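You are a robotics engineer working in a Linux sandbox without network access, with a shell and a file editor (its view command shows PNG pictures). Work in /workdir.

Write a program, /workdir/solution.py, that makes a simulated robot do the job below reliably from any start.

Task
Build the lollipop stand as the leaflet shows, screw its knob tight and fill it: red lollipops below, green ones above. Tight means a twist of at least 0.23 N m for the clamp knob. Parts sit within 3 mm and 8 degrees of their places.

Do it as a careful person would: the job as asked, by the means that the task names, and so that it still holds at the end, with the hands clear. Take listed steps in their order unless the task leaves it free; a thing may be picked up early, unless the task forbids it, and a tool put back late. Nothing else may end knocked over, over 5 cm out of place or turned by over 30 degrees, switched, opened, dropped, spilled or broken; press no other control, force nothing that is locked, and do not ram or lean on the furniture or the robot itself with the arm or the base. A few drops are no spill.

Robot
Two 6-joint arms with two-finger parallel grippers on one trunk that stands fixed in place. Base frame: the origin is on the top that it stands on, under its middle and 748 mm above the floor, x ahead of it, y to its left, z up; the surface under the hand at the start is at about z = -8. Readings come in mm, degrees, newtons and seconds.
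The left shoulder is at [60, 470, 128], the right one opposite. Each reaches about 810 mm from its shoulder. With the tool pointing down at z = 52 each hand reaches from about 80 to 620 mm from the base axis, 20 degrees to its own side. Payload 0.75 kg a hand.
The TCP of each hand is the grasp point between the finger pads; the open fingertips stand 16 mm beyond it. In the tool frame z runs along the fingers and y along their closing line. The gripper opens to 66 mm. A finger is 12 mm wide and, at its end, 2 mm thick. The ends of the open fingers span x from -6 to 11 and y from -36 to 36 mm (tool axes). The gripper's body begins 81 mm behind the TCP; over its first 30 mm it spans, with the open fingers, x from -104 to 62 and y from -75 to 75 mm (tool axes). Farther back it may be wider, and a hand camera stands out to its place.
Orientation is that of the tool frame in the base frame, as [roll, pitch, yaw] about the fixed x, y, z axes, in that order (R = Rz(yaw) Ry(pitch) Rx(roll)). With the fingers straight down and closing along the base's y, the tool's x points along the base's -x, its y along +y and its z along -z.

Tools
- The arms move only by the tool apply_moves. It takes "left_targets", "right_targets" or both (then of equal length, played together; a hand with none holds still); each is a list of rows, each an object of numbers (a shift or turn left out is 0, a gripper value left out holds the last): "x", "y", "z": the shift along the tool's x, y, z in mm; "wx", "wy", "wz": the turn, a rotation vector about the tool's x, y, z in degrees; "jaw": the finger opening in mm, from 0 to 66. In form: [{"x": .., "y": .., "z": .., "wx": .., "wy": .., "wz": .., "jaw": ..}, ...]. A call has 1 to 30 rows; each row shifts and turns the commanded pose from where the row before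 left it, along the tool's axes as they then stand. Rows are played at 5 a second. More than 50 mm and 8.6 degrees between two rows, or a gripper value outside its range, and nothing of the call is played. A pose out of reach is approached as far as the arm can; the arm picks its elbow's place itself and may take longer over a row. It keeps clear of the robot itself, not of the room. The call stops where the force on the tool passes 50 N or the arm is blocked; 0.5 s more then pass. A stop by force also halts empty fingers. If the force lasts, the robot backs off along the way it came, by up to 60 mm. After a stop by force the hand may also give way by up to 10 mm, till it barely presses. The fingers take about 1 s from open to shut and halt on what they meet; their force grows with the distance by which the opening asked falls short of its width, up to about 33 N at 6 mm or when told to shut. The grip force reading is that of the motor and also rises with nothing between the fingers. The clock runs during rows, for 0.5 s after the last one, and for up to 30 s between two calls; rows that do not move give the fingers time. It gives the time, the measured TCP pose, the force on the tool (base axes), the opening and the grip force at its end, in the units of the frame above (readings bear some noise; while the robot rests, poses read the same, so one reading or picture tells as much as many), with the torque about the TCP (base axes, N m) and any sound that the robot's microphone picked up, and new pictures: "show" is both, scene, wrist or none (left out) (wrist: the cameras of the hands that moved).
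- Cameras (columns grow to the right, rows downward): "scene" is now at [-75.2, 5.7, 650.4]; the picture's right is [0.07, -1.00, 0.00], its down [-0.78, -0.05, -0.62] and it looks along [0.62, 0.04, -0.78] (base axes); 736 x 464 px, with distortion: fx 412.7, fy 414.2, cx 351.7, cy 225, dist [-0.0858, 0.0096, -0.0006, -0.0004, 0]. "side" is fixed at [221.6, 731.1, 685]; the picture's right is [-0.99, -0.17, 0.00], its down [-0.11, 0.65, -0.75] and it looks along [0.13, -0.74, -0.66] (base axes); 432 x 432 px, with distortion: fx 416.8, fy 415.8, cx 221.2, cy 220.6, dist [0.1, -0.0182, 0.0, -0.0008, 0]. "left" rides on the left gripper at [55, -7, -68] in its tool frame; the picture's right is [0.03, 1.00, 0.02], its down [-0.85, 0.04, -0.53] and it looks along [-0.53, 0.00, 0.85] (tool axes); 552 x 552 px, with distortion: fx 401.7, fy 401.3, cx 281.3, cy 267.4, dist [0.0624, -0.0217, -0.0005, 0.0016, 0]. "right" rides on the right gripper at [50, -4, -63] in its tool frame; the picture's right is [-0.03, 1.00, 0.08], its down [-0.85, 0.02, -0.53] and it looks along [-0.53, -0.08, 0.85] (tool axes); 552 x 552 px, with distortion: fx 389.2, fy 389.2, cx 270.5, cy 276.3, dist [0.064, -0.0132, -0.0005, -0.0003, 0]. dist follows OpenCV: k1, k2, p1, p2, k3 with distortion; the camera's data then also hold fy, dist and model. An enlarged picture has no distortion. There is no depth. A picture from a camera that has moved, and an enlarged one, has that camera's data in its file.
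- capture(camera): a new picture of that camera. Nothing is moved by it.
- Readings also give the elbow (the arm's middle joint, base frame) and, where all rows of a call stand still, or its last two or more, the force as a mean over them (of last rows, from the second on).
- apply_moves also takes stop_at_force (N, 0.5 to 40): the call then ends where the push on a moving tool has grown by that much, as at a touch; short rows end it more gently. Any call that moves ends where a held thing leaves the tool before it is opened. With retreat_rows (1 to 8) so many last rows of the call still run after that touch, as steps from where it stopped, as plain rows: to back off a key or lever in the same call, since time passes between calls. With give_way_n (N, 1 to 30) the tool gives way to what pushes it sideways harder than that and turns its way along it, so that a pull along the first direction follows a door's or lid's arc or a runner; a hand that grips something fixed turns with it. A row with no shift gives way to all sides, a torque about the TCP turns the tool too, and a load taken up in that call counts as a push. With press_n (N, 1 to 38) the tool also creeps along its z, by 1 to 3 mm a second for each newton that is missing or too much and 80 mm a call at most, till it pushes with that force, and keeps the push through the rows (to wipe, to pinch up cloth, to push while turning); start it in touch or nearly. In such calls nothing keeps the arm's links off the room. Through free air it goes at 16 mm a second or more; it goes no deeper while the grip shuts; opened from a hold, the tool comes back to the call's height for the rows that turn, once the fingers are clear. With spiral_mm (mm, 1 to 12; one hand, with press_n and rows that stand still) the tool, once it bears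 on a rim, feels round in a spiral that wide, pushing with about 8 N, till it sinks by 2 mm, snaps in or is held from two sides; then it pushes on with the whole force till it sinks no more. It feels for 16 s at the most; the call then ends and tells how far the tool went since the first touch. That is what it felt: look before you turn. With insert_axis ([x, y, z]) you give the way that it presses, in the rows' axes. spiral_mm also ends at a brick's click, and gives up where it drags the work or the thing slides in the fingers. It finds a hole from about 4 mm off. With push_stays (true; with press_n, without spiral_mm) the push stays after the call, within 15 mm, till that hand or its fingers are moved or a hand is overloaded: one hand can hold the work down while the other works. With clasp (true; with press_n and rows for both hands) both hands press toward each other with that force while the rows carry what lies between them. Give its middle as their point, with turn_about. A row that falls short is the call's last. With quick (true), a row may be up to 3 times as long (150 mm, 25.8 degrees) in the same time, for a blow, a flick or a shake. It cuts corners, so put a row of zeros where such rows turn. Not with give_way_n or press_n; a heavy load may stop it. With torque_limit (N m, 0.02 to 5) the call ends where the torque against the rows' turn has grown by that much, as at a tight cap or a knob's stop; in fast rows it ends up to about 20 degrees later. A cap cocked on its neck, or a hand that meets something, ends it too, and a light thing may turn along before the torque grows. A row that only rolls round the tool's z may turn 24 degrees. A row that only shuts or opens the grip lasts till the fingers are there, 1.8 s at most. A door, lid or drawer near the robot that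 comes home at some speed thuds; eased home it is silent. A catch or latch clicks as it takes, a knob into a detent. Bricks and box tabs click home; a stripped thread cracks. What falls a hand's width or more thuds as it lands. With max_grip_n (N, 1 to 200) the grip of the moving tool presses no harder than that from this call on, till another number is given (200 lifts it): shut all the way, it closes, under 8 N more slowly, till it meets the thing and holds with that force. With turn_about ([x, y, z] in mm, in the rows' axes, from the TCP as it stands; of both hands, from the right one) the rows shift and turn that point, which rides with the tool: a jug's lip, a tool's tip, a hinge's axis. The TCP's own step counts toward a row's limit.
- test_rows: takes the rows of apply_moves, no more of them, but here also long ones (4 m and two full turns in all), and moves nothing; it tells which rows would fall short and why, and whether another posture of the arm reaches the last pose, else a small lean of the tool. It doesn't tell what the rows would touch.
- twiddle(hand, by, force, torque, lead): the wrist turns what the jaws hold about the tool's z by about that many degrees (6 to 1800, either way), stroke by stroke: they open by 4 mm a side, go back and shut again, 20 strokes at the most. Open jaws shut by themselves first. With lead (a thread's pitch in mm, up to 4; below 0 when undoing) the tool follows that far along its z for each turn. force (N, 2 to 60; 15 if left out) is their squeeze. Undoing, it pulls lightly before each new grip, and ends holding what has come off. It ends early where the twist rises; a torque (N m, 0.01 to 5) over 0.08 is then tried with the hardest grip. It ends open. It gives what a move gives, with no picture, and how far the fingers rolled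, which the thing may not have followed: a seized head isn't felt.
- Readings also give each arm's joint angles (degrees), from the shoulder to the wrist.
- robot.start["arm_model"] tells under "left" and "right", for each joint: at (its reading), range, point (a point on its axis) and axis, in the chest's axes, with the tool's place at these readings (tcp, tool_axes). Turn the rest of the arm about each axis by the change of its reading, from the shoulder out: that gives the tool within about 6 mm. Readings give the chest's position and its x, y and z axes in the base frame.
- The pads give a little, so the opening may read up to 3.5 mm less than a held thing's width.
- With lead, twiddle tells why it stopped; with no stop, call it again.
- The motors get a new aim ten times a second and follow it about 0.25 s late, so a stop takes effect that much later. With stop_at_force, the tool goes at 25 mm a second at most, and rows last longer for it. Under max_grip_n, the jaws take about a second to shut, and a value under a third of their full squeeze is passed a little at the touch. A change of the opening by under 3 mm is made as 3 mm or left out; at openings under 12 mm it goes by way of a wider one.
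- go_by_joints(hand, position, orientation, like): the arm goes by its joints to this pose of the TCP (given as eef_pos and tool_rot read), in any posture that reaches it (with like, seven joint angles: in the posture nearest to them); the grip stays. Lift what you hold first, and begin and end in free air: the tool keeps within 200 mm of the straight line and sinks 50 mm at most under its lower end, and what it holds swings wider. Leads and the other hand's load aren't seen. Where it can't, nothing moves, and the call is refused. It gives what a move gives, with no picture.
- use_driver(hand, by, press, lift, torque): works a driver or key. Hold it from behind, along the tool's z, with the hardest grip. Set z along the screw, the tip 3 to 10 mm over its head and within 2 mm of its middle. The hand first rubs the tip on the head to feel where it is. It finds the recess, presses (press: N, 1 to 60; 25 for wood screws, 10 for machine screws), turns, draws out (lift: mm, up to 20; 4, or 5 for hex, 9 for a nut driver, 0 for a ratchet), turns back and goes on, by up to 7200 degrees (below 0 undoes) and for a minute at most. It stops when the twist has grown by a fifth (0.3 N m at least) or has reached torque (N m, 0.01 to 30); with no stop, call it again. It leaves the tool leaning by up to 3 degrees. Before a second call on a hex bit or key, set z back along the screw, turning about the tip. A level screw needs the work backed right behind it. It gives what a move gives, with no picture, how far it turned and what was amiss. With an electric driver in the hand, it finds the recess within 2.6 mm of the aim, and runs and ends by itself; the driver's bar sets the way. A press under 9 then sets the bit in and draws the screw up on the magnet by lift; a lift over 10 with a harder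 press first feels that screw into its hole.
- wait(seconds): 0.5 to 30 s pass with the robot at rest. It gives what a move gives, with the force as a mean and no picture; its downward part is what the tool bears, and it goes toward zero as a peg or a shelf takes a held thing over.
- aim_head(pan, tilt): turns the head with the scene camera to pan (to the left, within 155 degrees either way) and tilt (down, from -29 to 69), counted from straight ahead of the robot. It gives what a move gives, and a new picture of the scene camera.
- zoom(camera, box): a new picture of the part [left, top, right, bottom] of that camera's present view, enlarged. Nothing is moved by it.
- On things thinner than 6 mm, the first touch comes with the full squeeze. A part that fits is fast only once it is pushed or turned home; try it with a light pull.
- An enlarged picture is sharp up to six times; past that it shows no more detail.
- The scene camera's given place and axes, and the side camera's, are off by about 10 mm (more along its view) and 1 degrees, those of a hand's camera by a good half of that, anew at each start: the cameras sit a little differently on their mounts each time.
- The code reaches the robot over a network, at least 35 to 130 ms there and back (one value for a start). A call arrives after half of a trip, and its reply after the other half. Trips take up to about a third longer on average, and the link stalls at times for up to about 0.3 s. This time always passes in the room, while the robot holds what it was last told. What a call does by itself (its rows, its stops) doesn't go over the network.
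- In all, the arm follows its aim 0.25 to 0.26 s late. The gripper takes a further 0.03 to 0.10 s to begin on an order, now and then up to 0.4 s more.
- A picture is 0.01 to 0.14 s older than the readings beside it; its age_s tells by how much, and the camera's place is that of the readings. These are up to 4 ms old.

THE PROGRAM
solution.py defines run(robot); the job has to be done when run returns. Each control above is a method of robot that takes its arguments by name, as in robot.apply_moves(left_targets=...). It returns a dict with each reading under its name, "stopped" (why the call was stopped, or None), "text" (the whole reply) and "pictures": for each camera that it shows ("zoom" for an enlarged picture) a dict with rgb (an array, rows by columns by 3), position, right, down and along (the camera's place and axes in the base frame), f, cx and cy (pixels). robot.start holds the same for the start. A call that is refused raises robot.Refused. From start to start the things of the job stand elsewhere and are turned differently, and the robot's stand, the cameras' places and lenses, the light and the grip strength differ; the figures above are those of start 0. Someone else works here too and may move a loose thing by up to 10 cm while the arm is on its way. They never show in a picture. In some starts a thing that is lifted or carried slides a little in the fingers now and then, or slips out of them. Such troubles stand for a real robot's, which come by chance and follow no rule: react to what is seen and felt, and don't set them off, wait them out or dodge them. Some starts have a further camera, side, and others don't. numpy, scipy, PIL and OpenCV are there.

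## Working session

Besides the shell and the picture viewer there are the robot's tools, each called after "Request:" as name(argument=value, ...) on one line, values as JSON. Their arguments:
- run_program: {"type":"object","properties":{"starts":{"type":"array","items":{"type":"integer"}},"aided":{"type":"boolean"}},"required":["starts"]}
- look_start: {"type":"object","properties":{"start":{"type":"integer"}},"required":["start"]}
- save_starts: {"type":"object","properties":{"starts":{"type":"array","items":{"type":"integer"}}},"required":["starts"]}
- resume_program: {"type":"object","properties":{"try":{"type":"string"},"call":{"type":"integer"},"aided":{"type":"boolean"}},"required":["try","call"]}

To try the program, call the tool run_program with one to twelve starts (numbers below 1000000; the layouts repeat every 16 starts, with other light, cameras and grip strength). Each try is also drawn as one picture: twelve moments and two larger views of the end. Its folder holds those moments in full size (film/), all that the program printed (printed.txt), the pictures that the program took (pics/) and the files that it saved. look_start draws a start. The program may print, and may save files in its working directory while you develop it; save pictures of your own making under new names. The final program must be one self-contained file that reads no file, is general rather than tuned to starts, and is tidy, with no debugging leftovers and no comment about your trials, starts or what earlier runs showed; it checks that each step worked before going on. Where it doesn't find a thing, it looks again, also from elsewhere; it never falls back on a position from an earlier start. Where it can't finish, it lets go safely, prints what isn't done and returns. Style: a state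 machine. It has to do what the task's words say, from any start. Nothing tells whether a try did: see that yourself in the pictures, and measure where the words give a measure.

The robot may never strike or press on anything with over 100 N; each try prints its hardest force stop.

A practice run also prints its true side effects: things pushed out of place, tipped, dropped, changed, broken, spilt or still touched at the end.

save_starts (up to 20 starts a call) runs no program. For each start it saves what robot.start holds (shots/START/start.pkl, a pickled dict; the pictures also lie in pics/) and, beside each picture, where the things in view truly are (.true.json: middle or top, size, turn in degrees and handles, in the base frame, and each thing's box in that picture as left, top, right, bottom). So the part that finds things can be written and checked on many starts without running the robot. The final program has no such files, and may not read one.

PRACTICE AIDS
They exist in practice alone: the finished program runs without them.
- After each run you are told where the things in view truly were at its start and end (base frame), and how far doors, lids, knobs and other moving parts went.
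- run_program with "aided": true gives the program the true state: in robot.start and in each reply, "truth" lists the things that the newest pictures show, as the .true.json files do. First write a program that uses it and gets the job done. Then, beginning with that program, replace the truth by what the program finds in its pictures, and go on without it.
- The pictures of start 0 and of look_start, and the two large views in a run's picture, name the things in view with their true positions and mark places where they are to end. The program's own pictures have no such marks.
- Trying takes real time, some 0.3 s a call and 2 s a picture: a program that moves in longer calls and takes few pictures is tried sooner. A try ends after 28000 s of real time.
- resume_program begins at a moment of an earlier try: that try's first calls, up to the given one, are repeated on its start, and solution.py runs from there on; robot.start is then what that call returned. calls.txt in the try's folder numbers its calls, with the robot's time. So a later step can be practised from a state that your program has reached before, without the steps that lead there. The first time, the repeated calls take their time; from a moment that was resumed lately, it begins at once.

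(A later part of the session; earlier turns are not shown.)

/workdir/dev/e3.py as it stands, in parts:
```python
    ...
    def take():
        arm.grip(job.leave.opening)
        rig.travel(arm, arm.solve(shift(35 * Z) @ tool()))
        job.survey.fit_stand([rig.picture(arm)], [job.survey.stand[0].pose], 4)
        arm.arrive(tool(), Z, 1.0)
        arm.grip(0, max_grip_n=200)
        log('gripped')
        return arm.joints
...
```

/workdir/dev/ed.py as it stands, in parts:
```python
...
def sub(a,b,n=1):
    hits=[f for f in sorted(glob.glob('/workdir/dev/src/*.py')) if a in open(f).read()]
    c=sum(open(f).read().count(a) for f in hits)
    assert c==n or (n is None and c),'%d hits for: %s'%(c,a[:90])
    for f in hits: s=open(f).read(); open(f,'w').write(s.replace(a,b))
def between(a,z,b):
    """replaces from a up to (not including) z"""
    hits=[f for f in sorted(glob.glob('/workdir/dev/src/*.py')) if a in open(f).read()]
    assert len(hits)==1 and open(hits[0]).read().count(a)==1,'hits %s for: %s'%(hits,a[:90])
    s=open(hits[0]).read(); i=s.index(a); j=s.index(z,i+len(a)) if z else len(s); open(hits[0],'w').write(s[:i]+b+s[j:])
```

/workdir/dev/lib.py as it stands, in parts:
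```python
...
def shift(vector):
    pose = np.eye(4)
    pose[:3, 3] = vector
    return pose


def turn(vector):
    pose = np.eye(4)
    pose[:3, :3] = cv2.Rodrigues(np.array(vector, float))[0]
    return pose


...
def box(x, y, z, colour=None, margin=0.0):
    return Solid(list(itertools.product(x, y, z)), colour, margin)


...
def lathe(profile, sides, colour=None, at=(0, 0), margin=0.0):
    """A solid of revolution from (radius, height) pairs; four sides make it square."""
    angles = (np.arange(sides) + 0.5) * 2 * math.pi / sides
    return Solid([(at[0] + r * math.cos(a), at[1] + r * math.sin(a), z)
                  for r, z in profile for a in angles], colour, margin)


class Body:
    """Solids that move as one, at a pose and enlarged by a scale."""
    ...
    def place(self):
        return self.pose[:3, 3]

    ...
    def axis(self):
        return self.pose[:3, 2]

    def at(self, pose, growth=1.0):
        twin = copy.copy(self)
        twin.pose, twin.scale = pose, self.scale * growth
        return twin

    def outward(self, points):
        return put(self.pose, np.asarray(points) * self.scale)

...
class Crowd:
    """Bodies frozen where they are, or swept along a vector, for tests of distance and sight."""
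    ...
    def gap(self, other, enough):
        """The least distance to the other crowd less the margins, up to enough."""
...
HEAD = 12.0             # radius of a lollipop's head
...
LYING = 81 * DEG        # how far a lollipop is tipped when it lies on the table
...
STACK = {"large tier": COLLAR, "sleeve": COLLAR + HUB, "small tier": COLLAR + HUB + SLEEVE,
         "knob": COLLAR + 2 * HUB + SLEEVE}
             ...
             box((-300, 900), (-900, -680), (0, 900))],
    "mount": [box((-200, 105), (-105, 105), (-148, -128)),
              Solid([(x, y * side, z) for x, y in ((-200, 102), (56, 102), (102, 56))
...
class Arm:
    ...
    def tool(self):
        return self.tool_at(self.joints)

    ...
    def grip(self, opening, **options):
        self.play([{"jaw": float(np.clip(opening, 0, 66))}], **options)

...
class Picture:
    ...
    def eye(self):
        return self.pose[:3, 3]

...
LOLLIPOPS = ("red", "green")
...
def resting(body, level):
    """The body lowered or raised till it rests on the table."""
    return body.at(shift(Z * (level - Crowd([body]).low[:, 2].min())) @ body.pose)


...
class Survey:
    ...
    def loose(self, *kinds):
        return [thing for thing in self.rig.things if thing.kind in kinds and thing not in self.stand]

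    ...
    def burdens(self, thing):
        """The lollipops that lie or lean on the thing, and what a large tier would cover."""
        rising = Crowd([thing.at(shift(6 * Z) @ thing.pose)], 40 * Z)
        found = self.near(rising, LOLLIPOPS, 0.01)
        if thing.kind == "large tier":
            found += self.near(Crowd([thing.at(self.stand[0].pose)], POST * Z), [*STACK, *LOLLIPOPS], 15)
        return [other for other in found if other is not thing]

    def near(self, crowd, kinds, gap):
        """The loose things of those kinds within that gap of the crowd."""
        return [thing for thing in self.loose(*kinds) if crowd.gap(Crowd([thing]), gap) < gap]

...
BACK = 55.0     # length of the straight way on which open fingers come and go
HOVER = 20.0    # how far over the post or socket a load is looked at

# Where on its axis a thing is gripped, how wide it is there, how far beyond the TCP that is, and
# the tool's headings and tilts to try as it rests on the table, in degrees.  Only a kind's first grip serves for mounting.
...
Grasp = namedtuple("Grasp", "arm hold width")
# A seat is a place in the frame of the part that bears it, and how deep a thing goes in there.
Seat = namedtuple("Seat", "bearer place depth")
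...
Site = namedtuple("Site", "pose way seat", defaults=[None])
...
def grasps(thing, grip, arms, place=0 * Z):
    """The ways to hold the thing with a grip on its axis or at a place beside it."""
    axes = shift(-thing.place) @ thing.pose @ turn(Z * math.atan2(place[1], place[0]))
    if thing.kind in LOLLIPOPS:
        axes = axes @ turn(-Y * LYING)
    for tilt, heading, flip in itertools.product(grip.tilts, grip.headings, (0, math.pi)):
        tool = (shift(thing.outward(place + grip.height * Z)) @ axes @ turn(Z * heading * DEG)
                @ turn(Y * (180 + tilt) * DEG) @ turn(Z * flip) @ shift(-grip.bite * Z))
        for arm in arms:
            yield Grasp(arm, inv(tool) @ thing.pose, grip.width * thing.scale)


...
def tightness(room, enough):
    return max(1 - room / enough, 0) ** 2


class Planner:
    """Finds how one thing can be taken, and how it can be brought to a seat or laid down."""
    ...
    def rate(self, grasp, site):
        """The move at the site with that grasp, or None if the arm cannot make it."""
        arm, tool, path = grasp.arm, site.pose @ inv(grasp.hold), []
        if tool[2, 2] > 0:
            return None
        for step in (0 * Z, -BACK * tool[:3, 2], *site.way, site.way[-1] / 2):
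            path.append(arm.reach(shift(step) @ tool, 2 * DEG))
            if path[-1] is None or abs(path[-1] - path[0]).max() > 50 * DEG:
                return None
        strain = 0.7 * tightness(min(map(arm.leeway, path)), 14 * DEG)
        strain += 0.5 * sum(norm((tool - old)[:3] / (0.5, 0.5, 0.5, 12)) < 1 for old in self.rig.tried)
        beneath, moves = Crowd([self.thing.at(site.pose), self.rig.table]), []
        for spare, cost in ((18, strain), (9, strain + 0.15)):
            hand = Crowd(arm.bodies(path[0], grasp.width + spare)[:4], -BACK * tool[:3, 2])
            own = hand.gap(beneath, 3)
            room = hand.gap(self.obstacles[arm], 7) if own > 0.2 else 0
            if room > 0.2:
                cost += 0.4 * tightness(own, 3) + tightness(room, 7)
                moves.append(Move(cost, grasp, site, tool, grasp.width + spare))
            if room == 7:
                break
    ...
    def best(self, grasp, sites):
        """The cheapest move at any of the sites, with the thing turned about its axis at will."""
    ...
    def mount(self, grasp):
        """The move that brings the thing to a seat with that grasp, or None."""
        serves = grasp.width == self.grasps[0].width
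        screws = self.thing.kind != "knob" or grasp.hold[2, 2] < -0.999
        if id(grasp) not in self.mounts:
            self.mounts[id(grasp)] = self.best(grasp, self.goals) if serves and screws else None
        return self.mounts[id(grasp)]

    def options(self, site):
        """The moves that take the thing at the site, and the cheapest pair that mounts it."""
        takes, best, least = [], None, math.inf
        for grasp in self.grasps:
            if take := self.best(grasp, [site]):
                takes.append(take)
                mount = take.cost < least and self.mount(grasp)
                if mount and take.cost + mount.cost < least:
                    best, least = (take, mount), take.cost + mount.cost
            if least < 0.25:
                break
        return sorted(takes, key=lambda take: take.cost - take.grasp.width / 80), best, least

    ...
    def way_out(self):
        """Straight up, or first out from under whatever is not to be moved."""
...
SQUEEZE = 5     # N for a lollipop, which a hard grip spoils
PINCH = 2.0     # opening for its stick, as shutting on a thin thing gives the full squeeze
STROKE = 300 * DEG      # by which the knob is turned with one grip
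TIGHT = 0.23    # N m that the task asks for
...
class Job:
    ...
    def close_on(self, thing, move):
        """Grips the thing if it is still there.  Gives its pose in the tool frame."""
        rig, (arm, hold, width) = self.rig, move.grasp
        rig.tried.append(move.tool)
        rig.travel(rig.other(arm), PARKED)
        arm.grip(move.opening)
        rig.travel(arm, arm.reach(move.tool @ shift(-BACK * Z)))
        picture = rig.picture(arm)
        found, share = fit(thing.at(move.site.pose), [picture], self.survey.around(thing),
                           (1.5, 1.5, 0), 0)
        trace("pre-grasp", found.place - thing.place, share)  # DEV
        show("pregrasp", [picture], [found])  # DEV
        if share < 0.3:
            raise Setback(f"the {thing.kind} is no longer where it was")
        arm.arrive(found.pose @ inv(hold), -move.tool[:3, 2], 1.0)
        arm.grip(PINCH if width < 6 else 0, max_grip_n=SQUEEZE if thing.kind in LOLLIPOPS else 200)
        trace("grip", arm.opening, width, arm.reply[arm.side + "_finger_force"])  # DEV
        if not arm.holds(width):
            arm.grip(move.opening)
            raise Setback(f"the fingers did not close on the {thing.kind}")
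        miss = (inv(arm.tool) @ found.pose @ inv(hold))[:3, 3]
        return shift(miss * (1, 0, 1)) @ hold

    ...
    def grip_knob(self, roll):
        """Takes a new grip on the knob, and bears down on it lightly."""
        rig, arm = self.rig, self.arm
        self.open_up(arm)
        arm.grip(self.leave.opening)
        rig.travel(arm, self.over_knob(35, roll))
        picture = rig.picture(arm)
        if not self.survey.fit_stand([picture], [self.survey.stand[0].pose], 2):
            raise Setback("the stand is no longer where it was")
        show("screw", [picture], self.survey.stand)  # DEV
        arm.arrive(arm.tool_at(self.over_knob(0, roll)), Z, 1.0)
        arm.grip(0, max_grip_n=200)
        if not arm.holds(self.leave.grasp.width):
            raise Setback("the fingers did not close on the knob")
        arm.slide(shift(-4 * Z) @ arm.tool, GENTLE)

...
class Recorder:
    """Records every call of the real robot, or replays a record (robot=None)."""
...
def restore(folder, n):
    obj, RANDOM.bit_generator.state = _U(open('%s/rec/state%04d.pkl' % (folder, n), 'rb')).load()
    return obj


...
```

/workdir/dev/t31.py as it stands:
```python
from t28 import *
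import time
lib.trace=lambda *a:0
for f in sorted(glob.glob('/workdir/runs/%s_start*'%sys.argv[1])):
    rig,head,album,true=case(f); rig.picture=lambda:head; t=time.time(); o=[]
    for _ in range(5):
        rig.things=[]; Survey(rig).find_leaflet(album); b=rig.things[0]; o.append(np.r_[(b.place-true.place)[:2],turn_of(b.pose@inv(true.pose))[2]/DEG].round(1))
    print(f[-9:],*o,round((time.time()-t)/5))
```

```bash
cd /workdir/dev; cat t39.py; echo ------; cat t40.py; echo -----; cat t38.py; echo ----; cat res.sh res2.sh; cat devtools.py; cat build.py
```

```text
"""dense sampling of grasps: t39 FOLDER,N[,dx]"""
import sys,lib,time
from lib import *
for spec in sys.argv[1:]:
    folder,n,*dx=spec.split(','); f='/workdir/runs/'+folder; n=int(n)
    R=lib.Recorder(None,f,n); job=lib.restore(f,n); rig=job.rig; th=job.thing
    if dx: L=job.survey.loose('leaflet')[0]; print(L.place,L.scale,turn_of(L.pose)/DEG); L.pose=L.pose@shift(float(dx[0])*X)
    P=Planner(rig,th,job.seats); site=Site(th.pose,P.way_out()); print(folder,th.kind,th.place,th.axis,site.way)
    for name,mk in (('head',lambda:Grip(0,24,RANDOM.uniform(9,12),[RANDOM.uniform(-50,50)],[RANDOM.uniform(-70,110)])),('stick',lambda:Grip(RANDOM.uniform(-62,-27),3.4,RANDOM.uniform(11.5,13),[RANDOM.uniform(-10,10)],[RANDOM.uniform(-60,50)]))):
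        t=time.time(); T=[]
        for _ in range(100):
            G=mk()
            for g in grasps(th,G,rig.arms):
                if m:=P.best(g,[site._replace(pose=site.pose@turn(Z*RANDOM.uniform(0,1)))]): T.append((m,G))
        T.sort(key=lambda m:m[0].cost); print(name,len(T),'%.1f s'%(time.time()-t))
        for m,G in T[:4]: print('    %.2f'%m.cost,m.grasp.arm.side,m.tool[:3,2],np.r_[G.height,G.bite,G.headings,G.tilts])
------
"""Monte Carlo: lollipops lying against the pole's base / the plates / the leaflet: is there a take?"""
import sys,lib,time
from lib import *
lib.trace=lambda *a:0
f='/workdir/runs/025_start115'; n=1171
R=lib.Recorder(None,f,n); job=lib.restore(f,n); rig=job.rig; sv=job.survey; rng=np.random.default_rng(1)
stand=list(sv.stand); board=sv.loose('leaflet')[0]
def sample(wall,c,r):
    W=Crowd([wall])
    while 1:
        b=resting(Body('green',shift(np.r_[c+rng.uniform(-1,1,2)*r,0])@turn(Z*rng.uniform(0,6.3))@turn(Y*LYING)),rig.level)
        if 0.01<Crowd([b]).gap(W,20)<3 and b.outward(-29*Z)[0]>30: return b
def dense(P,site,th,N=60):
    for _ in range(N):
        for G in (Grip(0,24,RANDOM.uniform(9,12),[RANDOM.uniform(-50,50)],[RANDOM.uniform(-70,110)]),Grip(RANDOM.uniform(-62,-27),3.4,RANDOM.uniform(11.5,13),[RANDOM.uniform(-10,10)],[RANDOM.uniform(-60,50)])):
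            for g in grasps(th,G,rig.arms):
                if m:=P.best(g,[site._replace(pose=site.pose@turn(Z*RANDOM.uniform(0,1)))]): yield m
what=sys.argv[1]
for i in range(14):
    th=sample(*{'pole':(rig.room[1],np.array([50,0]),70),'plate':(rig.room[3],np.array([150,-400]),90),'leaflet':(board,board.place[:2]-(20,0),np.array([30,200]))}[what])
    o=[]
    for st in (stand,stand[:1]):
        rig.things=st+[board,th]; P=Planner(rig,th); site=Site(th.pose,P.way_out()); T=P.options(site)[0]
        o.append('std %2d %.2f'%(len(T),min([t.cost for t in T]+[9])))
        if not T or min(t.cost for t in T)>1: T=list(dense(P,site,th)); o[-1]+=' dense %d %.2f'%(len(T),min([t.cost for t in T]+[9]))
    print(th.place[:2].round(),th.axis[:2],*o,sep=' | ')
-----
"""why no grasp: t38 FOLDER,N"""
import sys,lib,time
from lib import *
def pairs(A,B,enough):
    out=[]
    for i,(b,s) in enumerate(A.pieces):
        for j,(c,t) in enumerate(B.pieces):
            if norm(np.maximum(np.maximum(A.low[i]-B.high[j],B.low[j]-A.high[i]),0))-s.margin-t.margin<enough:
                d=distance(A.corners[i],B.corners[j])-s.margin-t.margin
                if d<enough: out.append('%s%d/%s%d'%(b.kind.split()[-1],b.solids.index(s),c.kind,c.solids.index(t)))
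    return sorted(set(out))
for spec in sys.argv[1:]:
    folder,n=spec.split(','); f='/workdir/runs/'+folder; n=int(n)
    R=lib.Recorder(None,f,n); job=lib.restore(f,n); rig=job.rig; th=job.thing
    P=Planner(rig,th,job.seats); site=Site(th.pose,P.way_out()); print(folder,th.kind,th.place,th.axis,site.way)
    t=time.time(); takes=P.options(site)[0]; print('takes',len(takes),[(round(float(t.cost),2),round(float(t.grasp.width)),t.tool[:3,2]) for t in takes[:4]],'%.1f s'%(time.time()-t))
    C=Counter()
    for g in P.grasps:
        for spin in range(0,360,15):
            arm=g.arm; tool=th.pose@turn(Z*spin*DEG)@inv(g.hold)
            if tool[2,2]>0: continue
            q=arm.reach(tool,2*DEG)
            if q is None: continue
            w='stick' if g.width<5 else 'head'
            hand=Crowd(arm.bodies(q,g.width+9)[:4],-BACK*tool[:3,2])
            why=pairs(hand,Crowd([th,rig.table]),0.2)+pairs(hand,P.obstacles[arm],0.2)
            if arm.reach(tool@shift(-BACK*Z),2*DEG) is None: why.append('reach back')
            if any(arm.reach(shift(s)@tool,2*DEG) is None for s in site.way): why.append('reach up')
            why+=pairs(Crowd(arm.bodies(q,g.width)[:4]),Crowd(arm.bodies(q)[5:]),0.2)
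            C[(w,*why)]+=1
    for k,v in sorted(C.items(),key=lambda kv:(len(kv[0]),-kv[1]))[:9]: print('   ',v,*k)
----
#!/bin/bash
# res.sh FOLDER N [code]
cd /workdir/dev; python3 build.py dev "def run(robot):
    job = resume(robot, '$1', $2)
    $3
    job.run()"
#!/bin/bash
# res2.sh "[(FOLDER, N), ...]" [code]
cd /workdir/dev; python3 build.py dev "def run(robot):
    job = resume_any(robot, $1)
    $2
    job.run()
$3"
# ---- development aids (never part of the final program)
import os, pickle, time, sys, traceback
np.set_printoptions(precision=2, suppress=True, linewidth=220)
cv2.setNumThreads(1)
_REC = None
def trace(*a):
    s = ' '.join(('%.2f' % x) if isinstance(x, (float, np.floating)) else str(x) for x in a).replace('np.float64', '').replace('np.int64', '')
    if _REC is None or _REC.robot is None: print('[%s]' % (_REC.n if _REC else ''), s)
    else:
        with open('trace.txt', 'a') as f: f.write('[%d t%.0f c%.0f] %s\n' % (_REC.n, _REC.t, time.process_time(), s))
def _pack(r):
    r = dict(r); r['pictures'] = {k: dict(p, rgb=cv2.imencode('.png', np.ascontiguousarray(p['rgb']), [cv2.IMWRITE_PNG_COMPRESSION, 1])[1]) for k, p in (r.get('pictures') or {}).items()}
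    return r
def _unpack(r):
    r = dict(r); r['pictures'] = {k: dict(p, rgb=cv2.imdecode(p['rgb'], 1)) for k, p in r['pictures'].items()}
    return r
def load_call(folder, n):
    name, k, r = pickle.load(open('%s/rec/%04d.pkl' % (folder, n), 'rb'))
    return name, k, (_unpack(r) if isinstance(r, dict) else r)
class EndOfRecord(BaseException): pass
class Recorder:
    """Records every call of the real robot, or replays a record (robot=None)."""
    def __init__(s, robot, folder='.', n=0):
        global _REC
        _REC = s; s.robot, s.folder, s.n, s.t = robot, folder, n, 0
        if robot is None:
            s.Refused = type('Refused', (Exception,), {}); s.start = load_call(folder, n)[2]
        else:
            os.makedirs('rec', exist_ok=True); s.Refused = robot.Refused; s.start = robot.start; s._save('start', {}, robot.start)
        s.last = s.start
    def _save(s, name, k, r):
        pickle.dump((name, k, _pack(r) if isinstance(r, dict) else r), open('rec/%04d.pkl' % s.n, 'wb'))
    def __reduce__(s): return (int, ())
    def __getattr__(s, name):
        def call(**k):
            s.n += 1
            if s.robot is None:
                if not os.path.exists('%s/rec/%04d.pkl' % (s.folder, s.n)): raise EndOfRecord()
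                nm, k0, r = load_call(s.folder, s.n)
                if nm != name: raise EndOfRecord('diverged at %d: %s for %s' % (s.n, name, nm))
                if isinstance(r, str): raise s.Refused(r)
            else:
                try: r = getattr(s.robot, name)(**k)
                except s.Refused as e:
                    s._save(name, k, str(e)); trace('REFUSED', name, e); raise
                s._save(name, k, r)
            s.t = r.get('t', s.t); s.last = r
            return r
        return call
class _P(pickle.Pickler):
    def persistent_id(s, o):
        if isinstance(o, Recorder): return ('robot',)
        if isinstance(o, type) and globals().get(o.__name__) is o: return ('class', o.__name__)
        if isinstance(o, list):
            for k, v in SHAPES.items():
                if v is o: return ('shape', k)
        if o is RANDOM: return ('random',)
class _U(pickle.Unpickler):
    def persistent_load(s, p):
        return _REC if p[0] == 'robot' else RANDOM if p[0] == 'random' else SHAPES[p[1]] if p[0] == 'shape' else globals()[p[1]]
def snapshot(obj):
    if _REC is not None and _REC.robot is not None:
        _P(open('rec/state%04d.pkl' % _REC.n, 'wb')).dump((obj, RANDOM.bit_generator.state))
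def restore(folder, n):
    obj, RANDOM.bit_generator.state = _U(open('%s/rec/state%04d.pkl' % (folder, n), 'rb')).load()
    return obj


NAMES={'large tier':'large tier','small tier':'small tier','spacer sleeve':'sleeve','clamp knob':'knob','lollipop stand foot':'foot','red lollipop':'red','green lollipop':'green','lollipop holder':'holder','leaflet':'leaflet'}
def truth_bodies(T, s=None):
    out=[]
    s = s or [t['size'][0] for t in T if t['name']=='large tier'][0]/150
    for t in T:
        k=NAMES[t['name']]; c=np.array([*t['centre'][:2],t['foot_top_z'][0]]); P=shift(c)@turn(Z*t['yaw']*DEG)
        if k=='leaflet':
            w=t['size'][0]/420; P=P@turn(Z*90*DEG)
            if P[0,0]<0: P=P@turn(Z*np.pi)
            out.append(Body(k,P@shift(-X*96.5*w),w))
        elif k in('red','green'): out.append(Body(k,shift(t['centre'])@shift(Z*4),s))
        else: out.append(Body(k,P,s))
    return out


def overlay(p, bodies, crop=None, size=None, dots=True):
    im=np.ascontiguousarray(p.rgb[...,::-1]); k=1; o=np.zeros(2)
    if crop is not None:
        c,r=crop; u=p.pixels(np.asarray(c,float)); w=r*p.focal[0]/max(put(inv(p.pose),np.asarray(c,float))[2],1); k=size/2/w; o=u-w
        im=cv2.warpAffine(im,np.array([[k,0,-k*o[0]],[0,k,-k*o[1]]]),(size,size),flags=cv2.INTER_CUBIC)
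    else: im=im.copy()
    C=Crowd(bodies)
    for b in bodies if dots else []:
        for s in b.solids:
            if not s.colour: continue
            P=b.outward(s.outline(b.inward(p.eye))[0]); P=P[~C.hides(p.eye,P)]
            for u in (p.pixels(P)-o)*k:
                if abs(u).max()<3000: cv2.circle(im,tuple(np.round(u*8).astype(int)),7,(255,255,0) if s.colour!='blue' else (0,255,255),-1,cv2.LINE_AA,3)
    return im


VERBOSE=False
def show(name, pictures, bodies, ball=None):
    if _REC is None or not pictures: return
    c, r = ball or extent(joined(bodies)); r += 12
    ims = [overlay(p, bodies, (c, r), 520) for p in pictures]
    d = 'dbg' if _REC.robot is not None else '/workdir/dev/dbg'
    os.makedirs(d, exist_ok=True)
    im = np.hstack(ims); cv2.putText(im, '%d %s' % (_REC.n, name), (5, 18), 0, 0.6, (255, 0, 255), 2)
    cv2.imwrite('%s/%04d_%s.jpg' % (d, _REC.n, name), im, [cv2.IMWRITE_JPEG_QUALITY, 92])
def checkpoint(job): pass
def resume(robot, folder, n):
    Recorder(robot, n=n); job = restore('/workdir/runs/' + folder, n)
    for a in job.rig.arms:
        if not hasattr(a, 'nominal'): a.nominal = shift([60, 470 if a.side == 'left' else -470, 127.9])
        if 'left_eef_pos' in robot.start: a.note(robot.start)
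    return job
def resume_any(robot, moments):
    """moments: (folder, n); picks the one whose recorded readings are those of robot.start"""
    def miss(m):
        n = m[1]
        while 'left_eef_pos' not in (r := load_call('/workdir/runs/' + m[0], n)[2]): n -= 1
        s = robot.start if 'left_eef_pos' in robot.start else robot.test_rows(left_targets=[{'x': 0}])
        return sum(norm(np.subtract(r[k], s[k])) for k in ('left_eef_pos', 'right_eef_pos')) if 'left_eef_pos' in s else 0
    here = os.path.basename(os.getcwd()).split('_')[-1]
    moments = [m for m in moments if m[0].split('_')[-1] == here]
    return resume(robot, *(moments[0] if len(moments) == 1 else min(moments, key=miss)))
"""build.py final | dev [experiment.py] [resume FOLDER N]"""
import glob,sys,re
src=''.join(open(f).read() for f in sorted(glob.glob('/workdir/dev/src/*.py')))
a=sys.argv[1:]
if a[0]=='final':
    out=''.join(l for l in src.splitlines(True) if '# DEV' not in l).rstrip()+'\n'
else:
    out=src+'\n\n'+open('/workdir/dev/devtools.py').read()
    open('/workdir/dev/lib.py','w').write(out)
    if a[0]=='lib': sys.exit()
    for x in a[1:]:
        if x.endswith('.py'): out+=open('/workdir/dev/'+x).read()
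        else: out+='\n'+x+'\n'
compile(out,'solution.py','exec')
open('/workdir/solution.py','w').write(out)
print(len(out.splitlines()),'lines')
```

```bash
cd /workdir/dev; cat t23.py; ls ../runs | tail -30; ls ../shots | tr '\n' ' '
```

```text
import json,glob,os,numpy as np,cv2,math
S=sorted(int(s) for s in os.listdir('/workdir/shots'))
def things(s):
    T={}
    for f in glob.glob('/workdir/shots/%d/pics/*.true.json'%s):
        J=json.load(open(f)); J=J['things'] if isinstance(J,dict) else J
        for t in J: T[(t['name'],tuple(t['centre']))]=t
    return list(T.values())
if __name__=='__main__':
    ims=[]
    for s in S:
        T=things(s); im=np.full((150,240,3),235,np.uint8); k=0.17
        P=lambda x,y:(int((120-y*k)*8),int((135-x*k)*8))
        for y in(-470,470): cv2.rectangle(im,P(168,y+115),P(-100,y-115),(90,90,90),-1,shift=3)
        n=0
        for t in sorted(T,key=lambda t:'d lollipop' in t['name'] or 'n lollipop' in t['name']):
            c=t['centre']; a=math.radians(t['yaw']); u=np.array([math.cos(a),math.sin(a)]); v=np.array([-u[1],u[0]]); nm=t['name']
            if nm in('red lollipop','green lollipop'):
                n+=1; h=np.array(c[:2])+u*29*math.sin(math.radians(t['tilt'])); e=np.array(c[:2])-u*41*math.sin(math.radians(t['tilt']))
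                cv2.line(im,P(*h),P(*e),(0,0,0) if 78<t['tilt']<84 else (255,0,255),1,cv2.LINE_AA,3); cv2.circle(im,P(*h),20,(0,0,255) if nm[0]=='r' else (0,150,0),-1,cv2.LINE_AA,3)
            elif nm in('leaflet','lollipop holder'):
                pts=[P(*(np.array(c[:2])+i*u*t['size'][0]/2+j*v*t['size'][1]/2)) for i,j in((1,1),(1,-1),(-1,-1),(-1,1))]
                cv2.fillConvexPoly(im,np.array(pts),(255,255,255) if nm=='leaflet' else (120,170,210) if t['tilt']<5 else (60,110,160),cv2.LINE_AA,3)
            else:
                col={'large tier':(0,220,240),'small tier':(230,150,50),'spacer sleeve':(170,170,170),'clamp knob':(0,0,0)}.get(nm,(150,150,255))
                cv2.circle(im,P(*c[:2]),int(t['size'][0]*k*4),col,-1,cv2.LINE_AA,3)
                if t['tilt']>3: print(s,nm,c,'tilt',t['tilt'])
        cv2.putText(im,'%d n%d/%d'%(s,n,len(T)),(2,11),0,0.4,(0,0,0),1); im[-1]=0; im[:,-1]=0
        ims.append(im)
    while len(ims)%7: ims.append(0*ims[0])
    cv2.imwrite('m.png',np.vstack([np.hstack(ims[i:i+7]) for i in range(0,len(ims),7)]))
017_start4
018_start0
018_start1
018_start11
018_start2
018_start3
018_start5
018_start6
018_start7
018_start8
018_start9
019_start0
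019_start1
022_start11
023_start11
024_start11
025_start1
025_start105
025_start115
025_start12
025_start138
025_start14
025_start2
025_start8
027_start138
028_start138
029_start1
030_start1
031_start1
032_start1
0 1 100 101 103 104 105 108 109 11 110 111 112 113 114 115 116 117 118 119 12 120 121 122 124 125 126 127 128 129 13 130 131 132 133 134 136 137 138 139 14 140 141 142 143 144 145 146 147 148 149 15 150 151 152 153 154 155 156 157 158 159 16 17 2 26 3 32 4 5 6 7 8 9 
```

```bash
cd /workdir/dev; export OMP_NUM_THREADS=1; python3 build.py lib; grep -h "width 3\.\|takes 0" ../runs/025_*/trace.txt | cut -c1-200 | head -30; for r in ../runs/025_*; do echo $r; grep -c "width 3\." $r/trace.txt; done; python3 t31.py 025
```

```text
[1020 t1497 c84] plan green takes 23 direct 0.94 tried 1.25 ('left', (0.0), array([418., 239.,  19.]), array([ 0.19, -0.02, -0.98])) ('left', (0.0), array([142., 143.,   6.]), array([-0., -0., -1.])) 
[749 t1012 c51] plan red takes 0 direct inf tried 0
[947 t1363 c76] plan red takes 0 direct inf tried 0
[958 t1379 c79] plan red takes 0 direct inf tried 0
[969 t1394 c81] plan red takes 0 direct inf tried 0
[980 t1408 c84] plan red takes 0 direct inf tried 0
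[992 t1428 c87] plan red takes 0 direct inf tried 0
[1004 t1445 c89] plan red takes 0 direct inf tried 0
[1015 t1462 c92] plan red takes 0 direct inf tried 0
[1027 t1479 c95] plan red takes 0 direct inf tried 0
[150 t169 c22] plan red takes 16 direct inf tried 1.25 ('right', (0.0), array([307.,   6.,   4.]), array([ 0.01,  0.01, -1.  ])) ('right', 0.0, array([ 122., -188.,    5.]), array([-0.,  0., -1.])) ax
[840 t1153 c52] plan red takes 0 direct inf tried 0
[1064 t1510 c77] plan red takes 1 direct inf tried 1.75 ('right', (0.49), array([ 185., -416.,    4.]), array([-0.29, -0.21, -0.94])) ('right', (0.0), array([ 181., -196.,    5.]), array([ 0.19,  0.17
[1171 t1703 c89] plan green takes 0 direct inf tried 0
[1366 t2013 c111] plan green takes 0 direct inf tried 0
[1383 t2041 c115] plan green takes 0 direct inf tried 0
[1399 t2069 c119] plan green takes 0 direct inf tried 0
[1415 t2098 c123] plan green takes 0 direct inf tried 0
[1431 t2121 c127] plan green takes 0 direct inf tried 0
[1448 t2148 c131] plan green takes 0 direct inf tried 0
[1464 t2173 c135] plan green takes 0 direct inf tried 0
[1480 t2195 c139] plan green takes 0 direct inf tried 0
[795 t1141 c53] plan red takes 8 direct 1.61 tried 2.75 ('right', (0.0), array([ 376., -178.,   21.]), array([-0.2 , -0.01, -0.98])) ('right', (0.06), array([ 157., -163.,    8.]), array([ 0.,  0., -1
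[856 t1255 c60] plan red takes 12 direct inf tried 2.75 ('left', (0.75), array([544., -22.,   6.]), array([ 0.68, -0.19, -0.7 ])) ('left', (0.0), array([130., 146.,   8.]), array([ 0.22, -0.14, -0.97]
[154 t161 c24] plan red takes 11 direct inf tried 1.25 ('left', (0.07), array([311.,  85.,   8.]), array([ 0.01, -0.02, -1.  ])) ('left', 0.0, array([ 120., -102.,   10.]), array([ 0., -0., -1.])) axi
[1174 t1768 c90] plan green takes 0 direct inf tried 0
[1259 t1904 c99] plan green takes 0 direct inf tried 0
[1274 t1923 c102] plan green takes 0 direct inf tried 0
[1318 t1983 c109] plan green takes 0 direct inf tried 0
[1333 t2001 c111] plan green takes 0 direct inf tried 0
../runs/025_start1
1
../runs/025_start105
0
../runs/025_start115
2
../runs/025_start12
2
../runs/025_start138
1
../runs/025_start14
0
../runs/025_start2
0
../runs/025_start8
1
25_start1 [-2.3 -6.4 -0.1] [-2.3 -6.4 -0.1] [-2.3 -6.3 -0.1] [-2.3 -6.3 -0.1] [-2.3 -6.3 -0.1] 3
_start105 [-0.2 -1.1  0.3] [-0.2 -1.1  0.3] [-0.1 -1.1  0.3] [-0.1 -1.1  0.3] [-0.1 -1.1  0.3] 3
_start115 [ 1.1 -3.6 -0.7] [ 1.1 -3.6 -0.7] [ 1.1 -3.6 -0.7] [ 1.1 -3.6 -0.7] [ 1.1 -3.6 -0.7] 4
5_start12 [-3.  -5.9  0. ] [-3.  -5.9  0. ] [-3.  -5.9  0. ] [-3.  -5.9  0. ] [-3.  -5.9  0. ] 3
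_start138 [-6.3 -0.7  0.3] [-6.3 -0.8  0.3] [-6.3 -0.8  0.3] [-6.3 -0.6  0.3] [-6.3 -0.7  0.3] 3
5_start14 [-3.7 -7.  -0.3] [-3.7 -7.  -0.3] [-3.7 -7.  -0.3] [-3.7 -7.  -0.3] [-3.7 -7.  -0.3] 3
25_start2 [-0.3  0.8  0.2] [-0.3  0.8  0.2] [-0.2  0.8  0.2] [-0.2  0.8  0.2] [-0.3  0.8  0.2] 3
25_start8 [0.5 4.5 0.4] [0.6 4.4 0.4] [0.6 4.4 0.4] [0.6 4.4 0.4] [0.6 4.4 0.4] 3
```

```bash
cd /workdir/dev; export OMP_NUM_THREADS=1; python3 t39.py 025_start1,1020 025_start115,150 025_start115,1064 025_start12,795 025_start12,856 025_start138,154 2>&1 | cut -c1-150 & (cd /workdir/dev; grep -h "width 3\." ../runs/025_start8/trace.txt | cut -c1-100; python3 t39.py 025_start115,1171 025_start105,947 025_start14,1259,0 > b.txt 2>&1); wait; cat b.txt
```

```text
[1093 t1635 c92] plan green takes 3 direct inf tried 3.25 ('left', (0.69), array([534., -11.,   5.])
025_start1 green [417.6  238.57  18.71] [ 0.93 -0.09  0.35] [array([ 0.,  0., 50.])]
head 30 1.7 s
    0.28 left [-0.33 -0.39 -0.86] [  0.    11.04 -49.58 106.79]
    0.28 left [-0.3  -0.29 -0.91] [  0.    11.04 -49.58 106.79]
    0.40 left [ 0.25 -0.08 -0.96] [ 0.   11.66 28.3  -4.1 ]
    0.41 left [-0.06 -0.19 -0.98] [ 0.   11.23 44.85 19.14]
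stick 108 1.7 s
    0.00 left [ 0.31 -0.65 -0.7 ] [-32.55  12.93  -5.23 -15.22]
    0.00 left [ 0.3  -0.15 -0.94] [-39.9   12.95  -2.47  -6.93]
    0.00 left [-0.21 -0.02 -0.98] [-34.15  11.89   8.68  23.79]
    0.00 left [-0.31  0.1  -0.94] [-36.03  12.96  -5.51  30.08]
025_start115 red [307.41   5.99   3.82] [-0.87 -0.46  0.14] [array([ 0.,  0., 50.])]
head 31 2.3 s
    0.15 left [-0.01  0.22 -0.98] [  0.    11.81 -33.55   5.3 ]
    0.26 left [-0.27  0.02 -0.96] [  0.     9.04 -49.71 -21.3 ]
    0.30 right [-0.5   0.2  -0.84] [  0.     9.14 -43.1  -30.08]
    0.31 right [-0.27  0.03 -0.96] [  0.     9.04 -49.71 -21.3 ]
stick 65 2.0 s
    0.00 right [-0.03  0.03 -1.  ] [-27.57  12.4   -5.7   -1.43]
    0.00 right [ 0.   -0.03 -1.  ] [-27.57  12.4   -5.7   -1.43]
    0.00 left [-0.04  0.08 -1.  ] [-27.88  12.87  -9.05  -0.97]
    0.00 right [-0.04  0.07 -1.  ] [-27.88  12.87  -9.05  -0.97]
025_start115 red [ 185.09 -415.62    4.24] [-0.12 -0.98  0.15] [array([ 0.,  0., 50.])]
head 15 1.7 s
    0.22 right [-0.56 -0.24 -0.8 ] [  0.    11.47 -38.45 -25.04]
    0.28 right [-0.51 -0.25 -0.83] [  0.    11.47 -38.45 -25.04]
    0.32 right [-0.39 -0.17 -0.9 ] [  0.    10.82 -45.36 -19.75]
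    0.36 right [-0.61 -0.31 -0.73] [  0.    10.67 -39.2  -32.12]
stick 22 1.6 s
    0.03 right [-0.13 -0.55 -0.83] [-28.22  12.37  -7.62 -34.91]
    0.08 right [-0.03 -0.21 -0.98] [-42.47  12.67  -0.47 -12.76]
    0.09 right [-0.07 -0.38 -0.92] [-31.31  11.62  -2.45 -23.45]
    0.12 right [-0.08 -0.39 -0.92] [-38.61  12.63  -2.33 -23.98]
025_start12 red [ 376.3  -178.44   20.72] [-0.94 -0.05  0.35] [array([ 0.,  0., 50.])]
head 11 2.2 s
    0.41 right [ 0.22 -0.11 -0.97] [  0.    10.49 -47.17  38.6 ]
    0.47 right [ 0.21  0.01 -0.98] [  0.    10.49 -47.17  38.6 ]
    0.98 right [ 0.37 -0.03 -0.93] [  0.    11.66  39.96 108.32]
    0.99 right [ 0.37  0.03 -0.93] [  0.    11.66  39.96 108.32]
stick 68 1.5 s
    0.00 right [-0.29 -0.06 -0.96] [-48.09  11.81   7.05  -5.39]
    0.00 right [-0.29 -0.1  -0.95] [-44.95  12.03  -3.19  -5.86]
    0.00 right [-0.   -0.03 -1.  ] [-49.8   12.02  -0.1   11.36]
    0.00 right [-0.    0.02 -1.  ] [-49.8   12.02  -0.1   11.36]
025_start12 red [544.42 -21.98   6.  ] [-0.65 -0.35 -0.68] [array([ 0.,  0., 50.])]
head 5 0.7 s
    0.41 right [ 0.41  0.07 -0.91] [  0.    11.47 -31.8  -33.23]
    0.59 right [ 0.35  0.19 -0.92] [  0.    11.47 -31.8  -33.23]
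    0.61 right [ 0.75 -0.03 -0.66] [  0.    10.93 -20.97  -8.  ]
    0.70 right [ 0.74  0.1  -0.66] [  0.     9.67 -16.47  -5.3 ]
stick 34 1.0 s
    0.34 left [ 0.73 -0.13 -0.67] [-28.56  12.9    2.33 -10.24]
    0.67 left [ 0.74 -0.3  -0.61] [-28.94  12.41   0.03 -11.32]
    0.76 left [ 0.73 -0.27 -0.63] [-32.96  12.96  -8.47 -11.96]
    0.80 right [ 0.77  0.16 -0.62] [-29.07  12.72  -8.87  -1.1 ]
025_start138 red [311.06  84.51   8.12] [ 0.61 -0.77  0.18] [array([ 0.,  0., 50.])]
head 48 1.9 s
    0.10 left [-0.08 -0.31 -0.95] [  0.     9.86 -47.17 -15.19]
    0.14 left [-0.07 -0.6  -0.79] [  0.    11.64 -40.93 -33.58]
    0.17 left [-0.1  -0.57 -0.82] [  0.    11.68 -36.05 -27.86]
    0.23 left [-0.22 -0.41 -0.88] [  0.     9.86 -47.17 -15.19]
stick 9 2.0 s
    0.21 left [-0.07 -0.08 -0.99] [-35.27  12.93  -9.03  -0.  ]
    0.24 left [ 0.06 -0.18 -0.98] [-32.75  12.62  -4.52  -9.3 ]
    0.29 left [ 0.06  0.08 -0.99] [-37.1   12.81   6.64   2.5 ]
    0.30 left [-0.15 -0.02 -0.99] [-28.05  11.61   4.28   5.26]
025_start115 green [65.47  8.06  8.13] [ 0.56 -0.8   0.2 ] [array([ 0.,  0., 50.])]
head 0 2.6 s
stick 1 2.3 s
    1.92 left [-0.33 -0.63 -0.7 ] [-32.95  12.81   1.76 -19.54]
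025_start105 red [ 186.25 -364.16    8.81] [0.12 0.98 0.15] [array([ 0.,  0., 50.])]
head 51 1.7 s
    0.00 right [-0.28 -0.19 -0.94] [  0.    11.56 -32.56  14.3 ]
    0.00 right [-0.29 -0.31 -0.91] [  0.    11.41 -44.94  28.22]
    0.00 right [-0.43 -0.35 -0.83] [  0.    10.54 -45.89  34.34]
    0.03 right [-0.08 -0.35 -0.93] [  0.    11.35 -26.4   23.17]
stick 6 1.6 s
    0.26 right [-0.15 -0.33 -0.93] [-32.66  12.93  -9.67  19.81]
    0.42 right [-0.11 -0.39 -0.91] [-32.65  11.93  -0.94  22.99]
    0.45 right [-0.13 -0.35 -0.93] [-32.23  11.89  -8.63  21.  ]
    0.64 right [-0.14 -0.32 -0.94] [-37.56  12.76  -5.86  18.87]
[551.82 -64.1   -8.9 ] 1.0400109179497676 [0.   0.   8.34]
025_start14 green [550.24 -97.65   3.71] [-0.24  0.97  0.  ] [array([-12.99,   7.5 ,   1.  ]), array([-12.99,   7.5 ,  50.  ])]
head 0 0.7 s
stick 0 1.0 s
```

```bash
cd /workdir/dev; cat ed.py; cat > e.py <<'EOF'
from ed import *
between("# Where on its axis a thing is gripped", "# A seat is a place", '''# Where on its axis a thing is gripped, how wide it is there, how far beyond the TCP that is, the
# tool's headings and tilts to try as it rests on the table, in degrees, and what the grip costs.
Grip = namedtuple("Grip", "height width bite headings tilts risk", defaults=[0])
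GRIPS = {
    "large tier": [Grip(18, 30.2, 8, range(0, 90, 15), (35, 28, 42, 15, 0))],
    "small tier": [Grip(18, 30.2, 7, (45, 30, 60, 0), (0, 15, 30, 42))],
    "sleeve": [Grip(27, 27.0, 5, [0], (0, 15, 30, 45, 60, 90))],
    "knob": [Grip(14, 29.6, 6, [0], (0, 15, 30, 45, 60, 90, 135))],
    **dict.fromkeys(LOLLIPOPS, [
        Grip(0, 2 * HEAD, 9, (0, 18, -18, 36, -36), (38, 28, 47, 60, 81, *range(15, -61, -15))),
        Grip(0, 2 * HEAD, 11.5, range(-60, 61, 12), range(-70, 111, 15), 0.25)]),
}
SOCKET_GRIP = Grip(18, 12.4, 9, (0, 25, -25, 50, -50), (45, 35, 55))

# A grasp is an arm, the thing's pose in its tool frame, and the width between its fingers.
Grasp = namedtuple("Grasp", "arm hold width risk", defaults=[0])
''')
sub("grip.width * thing.scale)", "grip.width * thing.scale, grip.risk)")
sub("strain = 0.7 * tightness(", "strain = grasp.risk + 0.7 * tightness(")
sub("""Crowd([self.thing.at(site.pose), self.rig.table]), []
        for spare, cost in ((18, strain), (9, strain + 0.15)):""", """Crowd([self.thing.at(site.pose), self.rig.table, RESERVE]), []
        for spare, cost in ((18, strain), (9, strain + 0.15), (62 - grasp.width, strain + 0.2)):""")
sub("""        serves = grasp.width == self.grasps[0].width
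""", "")
sub("if serves and screws else None", "if screws else None")
sub("""        for grasp in self.grasps:
            if take := self.best(grasp, [site]):""", """        for grasp in self.grasps:
            if least < 0.25 or any(take.cost < 1.5 * grasp.risk for take in takes):
                break
            if take := self.best(grasp, [site]):""")
sub("""            if least < 0.25:
                break
        return sorted(takes, key=lambda take: take.cost - take.grasp.width / 80), best, least""", """        return sorted(takes, key=lambda take: take.cost), best, least""")
sub("""HOVER = 20.0    # how far over the post or socket a load is looked at
""", """HOVER = 20.0    # how far over the post or socket a load is looked at
RESERVE = Body("reserve", np.eye(4))    # round the robot's trunk, which it takes no hand into
""")
sub("""    "mount": [box((-200, 105)""", """    "reserve": [lathe([(57, 0), (57, 45), (45, 66)], 20)],
    "mount": [box((-200, 105)""")
sub("""PINCH = 2.0     # opening for its stick, as shutting on a thin thing gives the full squeeze
""", "")
sub("arm.grip(PINCH if width < 6 else 0, max", "arm.grip(0, max")
sub("rig, (arm, hold, width) = self.rig, move.grasp", "rig, (arm, hold, width, _) = self.rig, move.grasp")
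sub("""[*STACK, *LOLLIPOPS], 15)
""", """[*STACK, *LOLLIPOPS], 15)
            found += self.near(Crowd([RESERVE]), LOLLIPOPS, 15)
""")
EOF
python3 e.py; python3 build.py lib; cat > t40.py <<'EOF'
"""Monte Carlo: lollipops lying against the pole's base / the plates / the leaflet: is there a take?"""
import sys,lib,time
from lib import *
lib.trace=lambda *a:0
f='/workdir/runs/025_start115'; n=1171
R=lib.Recorder(None,f,n); job=lib.restore(f,n); rig=job.rig; sv=job.survey; rng=np.random.default_rng(1)
stand=list(sv.stand); board=sv.loose('leaflet')[0]
def sample(wall,c,r):
    W=Crowd([wall])
    while 1:
        b=resting(Body('green',shift(np.r_[c+rng.uniform(-1,1,2)*r,0])@turn(Z*rng.uniform(0,6.3))@turn(Y*LYING)),rig.level)
        if 0.01<Crowd([b]).gap(W,20)<3 and b.outward(-29*Z)[0]>30: return b
what=sys.argv[1]
for i in range(14):
    th=sample(*{'pole':(rig.room[1],np.array([50,0]),70),'plate':(rig.room[3],np.array([150,-400]),90),'leaflet':(board,board.place[:2]-(20,0),np.array([30,200]))}[what]) if i else job.thing
    o=[]; t0=time.time()
    for st in (stand,stand[:1]):
        rig.things=st+[board,th]; P=Planner(rig,th); site=Site(th.pose,P.way_out()); T=P.options(site)[0]
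        o.append('%2d %.2f %s'%(len(T),min([t.cost for t in T]+[9]),(round(T[0].opening),T[0].tool[:3,2]) if T else ''))
    print(th.place[:2].round(),th.axis[:2],*o,'%.0f s'%(time.time()-t0),sep=' | ')
EOF
export OMP_NUM_THREADS=1; python3 t40.py pole > a.txt & python3 t40.py leaflet > b.txt; wait; cat a.txt b.txt
```

```text
import glob
def sub(a,b,n=1):
    hits=[f for f in sorted(glob.glob('/workdir/dev/src/*.py')) if a in open(f).read()]
    c=sum(open(f).read().count(a) for f in hits)
    assert c==n or (n is None and c),'%d hits for: %s'%(c,a[:90])
    for f in hits: s=open(f).read(); open(f,'w').write(s.replace(a,b))
def between(a,z,b):
    """replaces from a up to (not including) z"""
    hits=[f for f in sorted(glob.glob('/workdir/dev/src/*.py')) if a in open(f).read()]
    assert len(hits)==1 and open(hits[0]).read().count(a)==1,'hits %s for: %s'%(hits,a[:90])
    s=open(hits[0]).read(); i=s.index(a); j=s.index(z,i+len(a)) if z else len(s); open(hits[0],'w').write(s[:i]+b+s[j:])
[65.  8.] | [ 0.56 -0.8 ] |  0 9.00  |  1 0.37 (42, array([-0.59,  0.14, -0.79])) | 12 s
[86. 14.] | [ 0.87 -0.48] |  2 1.97 (33, array([-0.27,  0.62, -0.74])) |  7 0.00 (42, array([-0.42,  0.45, -0.79])) | 9 s
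[51. 40.] | [-0.28  0.95] |  0 9.00  |  2 1.88 (62, array([-0.44, -0.33, -0.83])) | 11 s
[46. 42.] | [-0.61 -0.78] |  0 9.00  |  1 0.79 (62, array([-0.59, -0.4 , -0.71])) | 12 s
[ 29. -58.] | [-0.57 -0.8 ] |  2 0.54 (42, array([-0.32,  0.7 , -0.64])) |  2 0.54 (42, array([-0.32,  0.7 , -0.64])) | 10 s
[ 32. -54.] | [-0.97 -0.16] |  1 2.24 (62, array([-0.41,  0.5 , -0.77])) |  1 2.24 (62, array([-0.41,  0.5 , -0.77])) | 11 s
[113.  -2.] | [0.93 0.33] |  1 2.30 (33, array([ 0.06,  0.33, -0.94])) | 13 0.00 (42, array([-0.21, -0.16, -0.97])) | 9 s
[97. 34.] | [ 0.97 -0.16] |  0 9.00  | 24 0.00 (42, array([-0.23, -0.12, -0.97])) | 9 s
[58. 25.] | [-0.42  0.89] |  0 9.00  |  0 9.00  | 11 s
[34. 53.] | [-0.5   0.85] |  0 9.00  |  0 9.00  | 10 s
[ 68. -21.] | [ 0.38 -0.91] |  9 0.37 (42, array([-0.5 ,  0.55, -0.67])) |  4 0.01 (42, array([-0.53,  0.32, -0.79])) | 8 s
[43. 46.] | [-0.11 -0.98] |  1 0.74 (42, array([-0.48, -0.52, -0.71])) |  1 0.74 (42, array([-0.48, -0.52, -0.71])) | 12 s
[91. -5.] | [ 0.76 -0.63] |  9 0.25 (42, array([-0.25,  0.51, -0.82])) | 21 0.00 (42, array([-0.47,  0.39, -0.79])) | 7 s
[61. 21.] | [-0.84  0.52] |  0 9.00  |  9 0.79 (42, array([-0.51, -0.33, -0.79])) | 12 s
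[65.  8.] | [ 0.56 -0.8 ] |  0 9.00  |  1 0.37 (42, array([-0.59,  0.14, -0.79])) | 12 s
[474. 162.] | [-0.33  0.93] | 14 0.27 (33, array([ 0.39, -0.27, -0.88])) | 14 0.27 (33, array([ 0.39, -0.27, -0.88])) | 2 s
[463. 174.] | [-0.39 -0.91] | 29 0.00 (42, array([ 0.24,  0.57, -0.79])) | 31 0.00 (42, array([ 0.24,  0.57, -0.79])) | 2 s
[497. -43.] | [0.66 0.74] | 26 0.51 (42, array([ 0.64,  0.  , -0.77])) | 27 0.51 (42, array([ 0.64,  0.  , -0.77])) | 5 s
[ 500. -127.] | [0.49 0.86] | 12 0.34 (42, array([ 0.61, -0.04, -0.79])) | 12 0.34 (42, array([ 0.61, -0.04, -0.79])) | 3 s
[ 499. -103.] | [ 0.35 -0.92] | 17 0.85 (62, array([ 0.62,  0.03, -0.78])) | 18 0.85 (62, array([ 0.62,  0.03, -0.78])) | 6 s
[492.  46.] | [0.96 0.23] | 11 0.30 (42, array([ 0.64,  0.02, -0.77])) | 13 0.30 (42, array([ 0.64,  0.02, -0.77])) | 3 s
[488.  76.] | [0.67 0.73] |  7 0.32 (42, array([ 0.64, -0.01, -0.77])) | 10 0.32 (42, array([ 0.64, -0.01, -0.77])) | 3 s
[490.  47.] | [0.96 0.23] | 11 0.25 (42, array([ 0.64,  0.02, -0.77])) | 15 0.25 (42, array([ 0.64,  0.02, -0.77])) | 3 s
[500. -90.] | [0.3  0.94] | 12 0.90 (62, array([ 0.62, -0.  , -0.78])) | 12 0.90 (62, array([ 0.62, -0.  , -0.78])) | 5 s
[485. 163.] | [0.99 0.01] |  9 0.30 (42, array([ 0.64,  0.  , -0.77])) |  9 0.30 (42, array([ 0.64,  0.  , -0.77])) | 2 s
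[481. 216.] | [0.89 0.43] | 12 0.25 (42, array([ 0.64,  0.02, -0.77])) | 12 0.25 (42, array([ 0.64,  0.02, -0.77])) | 3 s
[ 500. -110.] | [ 0.94 -0.31] | 10 0.37 (42, array([ 0.64,  0.06, -0.77])) | 10 0.37 (42, array([ 0.64,  0.06, -0.77])) | 3 s
[461. 140.] | [-0.54  0.83] | 32 0.00 (42, array([ 0.26, -0.39, -0.88])) | 32 0.00 (42, array([ 0.26, -0.39, -0.88])) | 2 s
```

```bash
cd /workdir/dev; cat > e.py <<'EOF'
from ed import *
sub("""        for spare, cost in ((18, strain), (9, strain + 0.15), (62 - grasp.width, strain + 0.2)):""",
"""        spares = [(18, strain), (9, strain + 0.15)]
        if norm(tool[:2, 3]) < 100:     # fingers that are wide open keep farther from the trunk
            spares.append((62 - grasp.width, strain + 0.2))
        for spare, cost in spares:""")
EOF
python3 e.py; python3 build.py dev; cat sm.py
```

```text
2354 lines
"""sm.py RUN: a short summary of each start"""
import sys,glob,re,os
for f in sorted(glob.glob('/workdir/runs/%s*'%sys.argv[1]),key=lambda s:int(s.split('start')[1])):
    L=open(f+'/trace.txt').read().splitlines()
    c=lambda s:sum(s in l for l in L)
    print('==',os.path.basename(f),L[-1][:60],'| mounted',c('] mounted'),'lays',c('STATE lay'),'replans',c('STATE replan'),'stirs',c('stirred'),'search',c('STATE search'),'strokes',c('] stroke'))
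    last=None;n=0;out=[]
    for l in L:
        if 'SETBACK' in l or 'REFUSED' in l:
            k=l.split('] ',1)[1].replace('SETBACK ','')[:110]
            if out and out[-1][1]==k: out[-1][2]+=1
            else: out.append([l.split()[0][1:],k,1])
    for o in out[:int(sys.argv[2]) if len(sys.argv)>2 else 8]: print('   ',*o)
```

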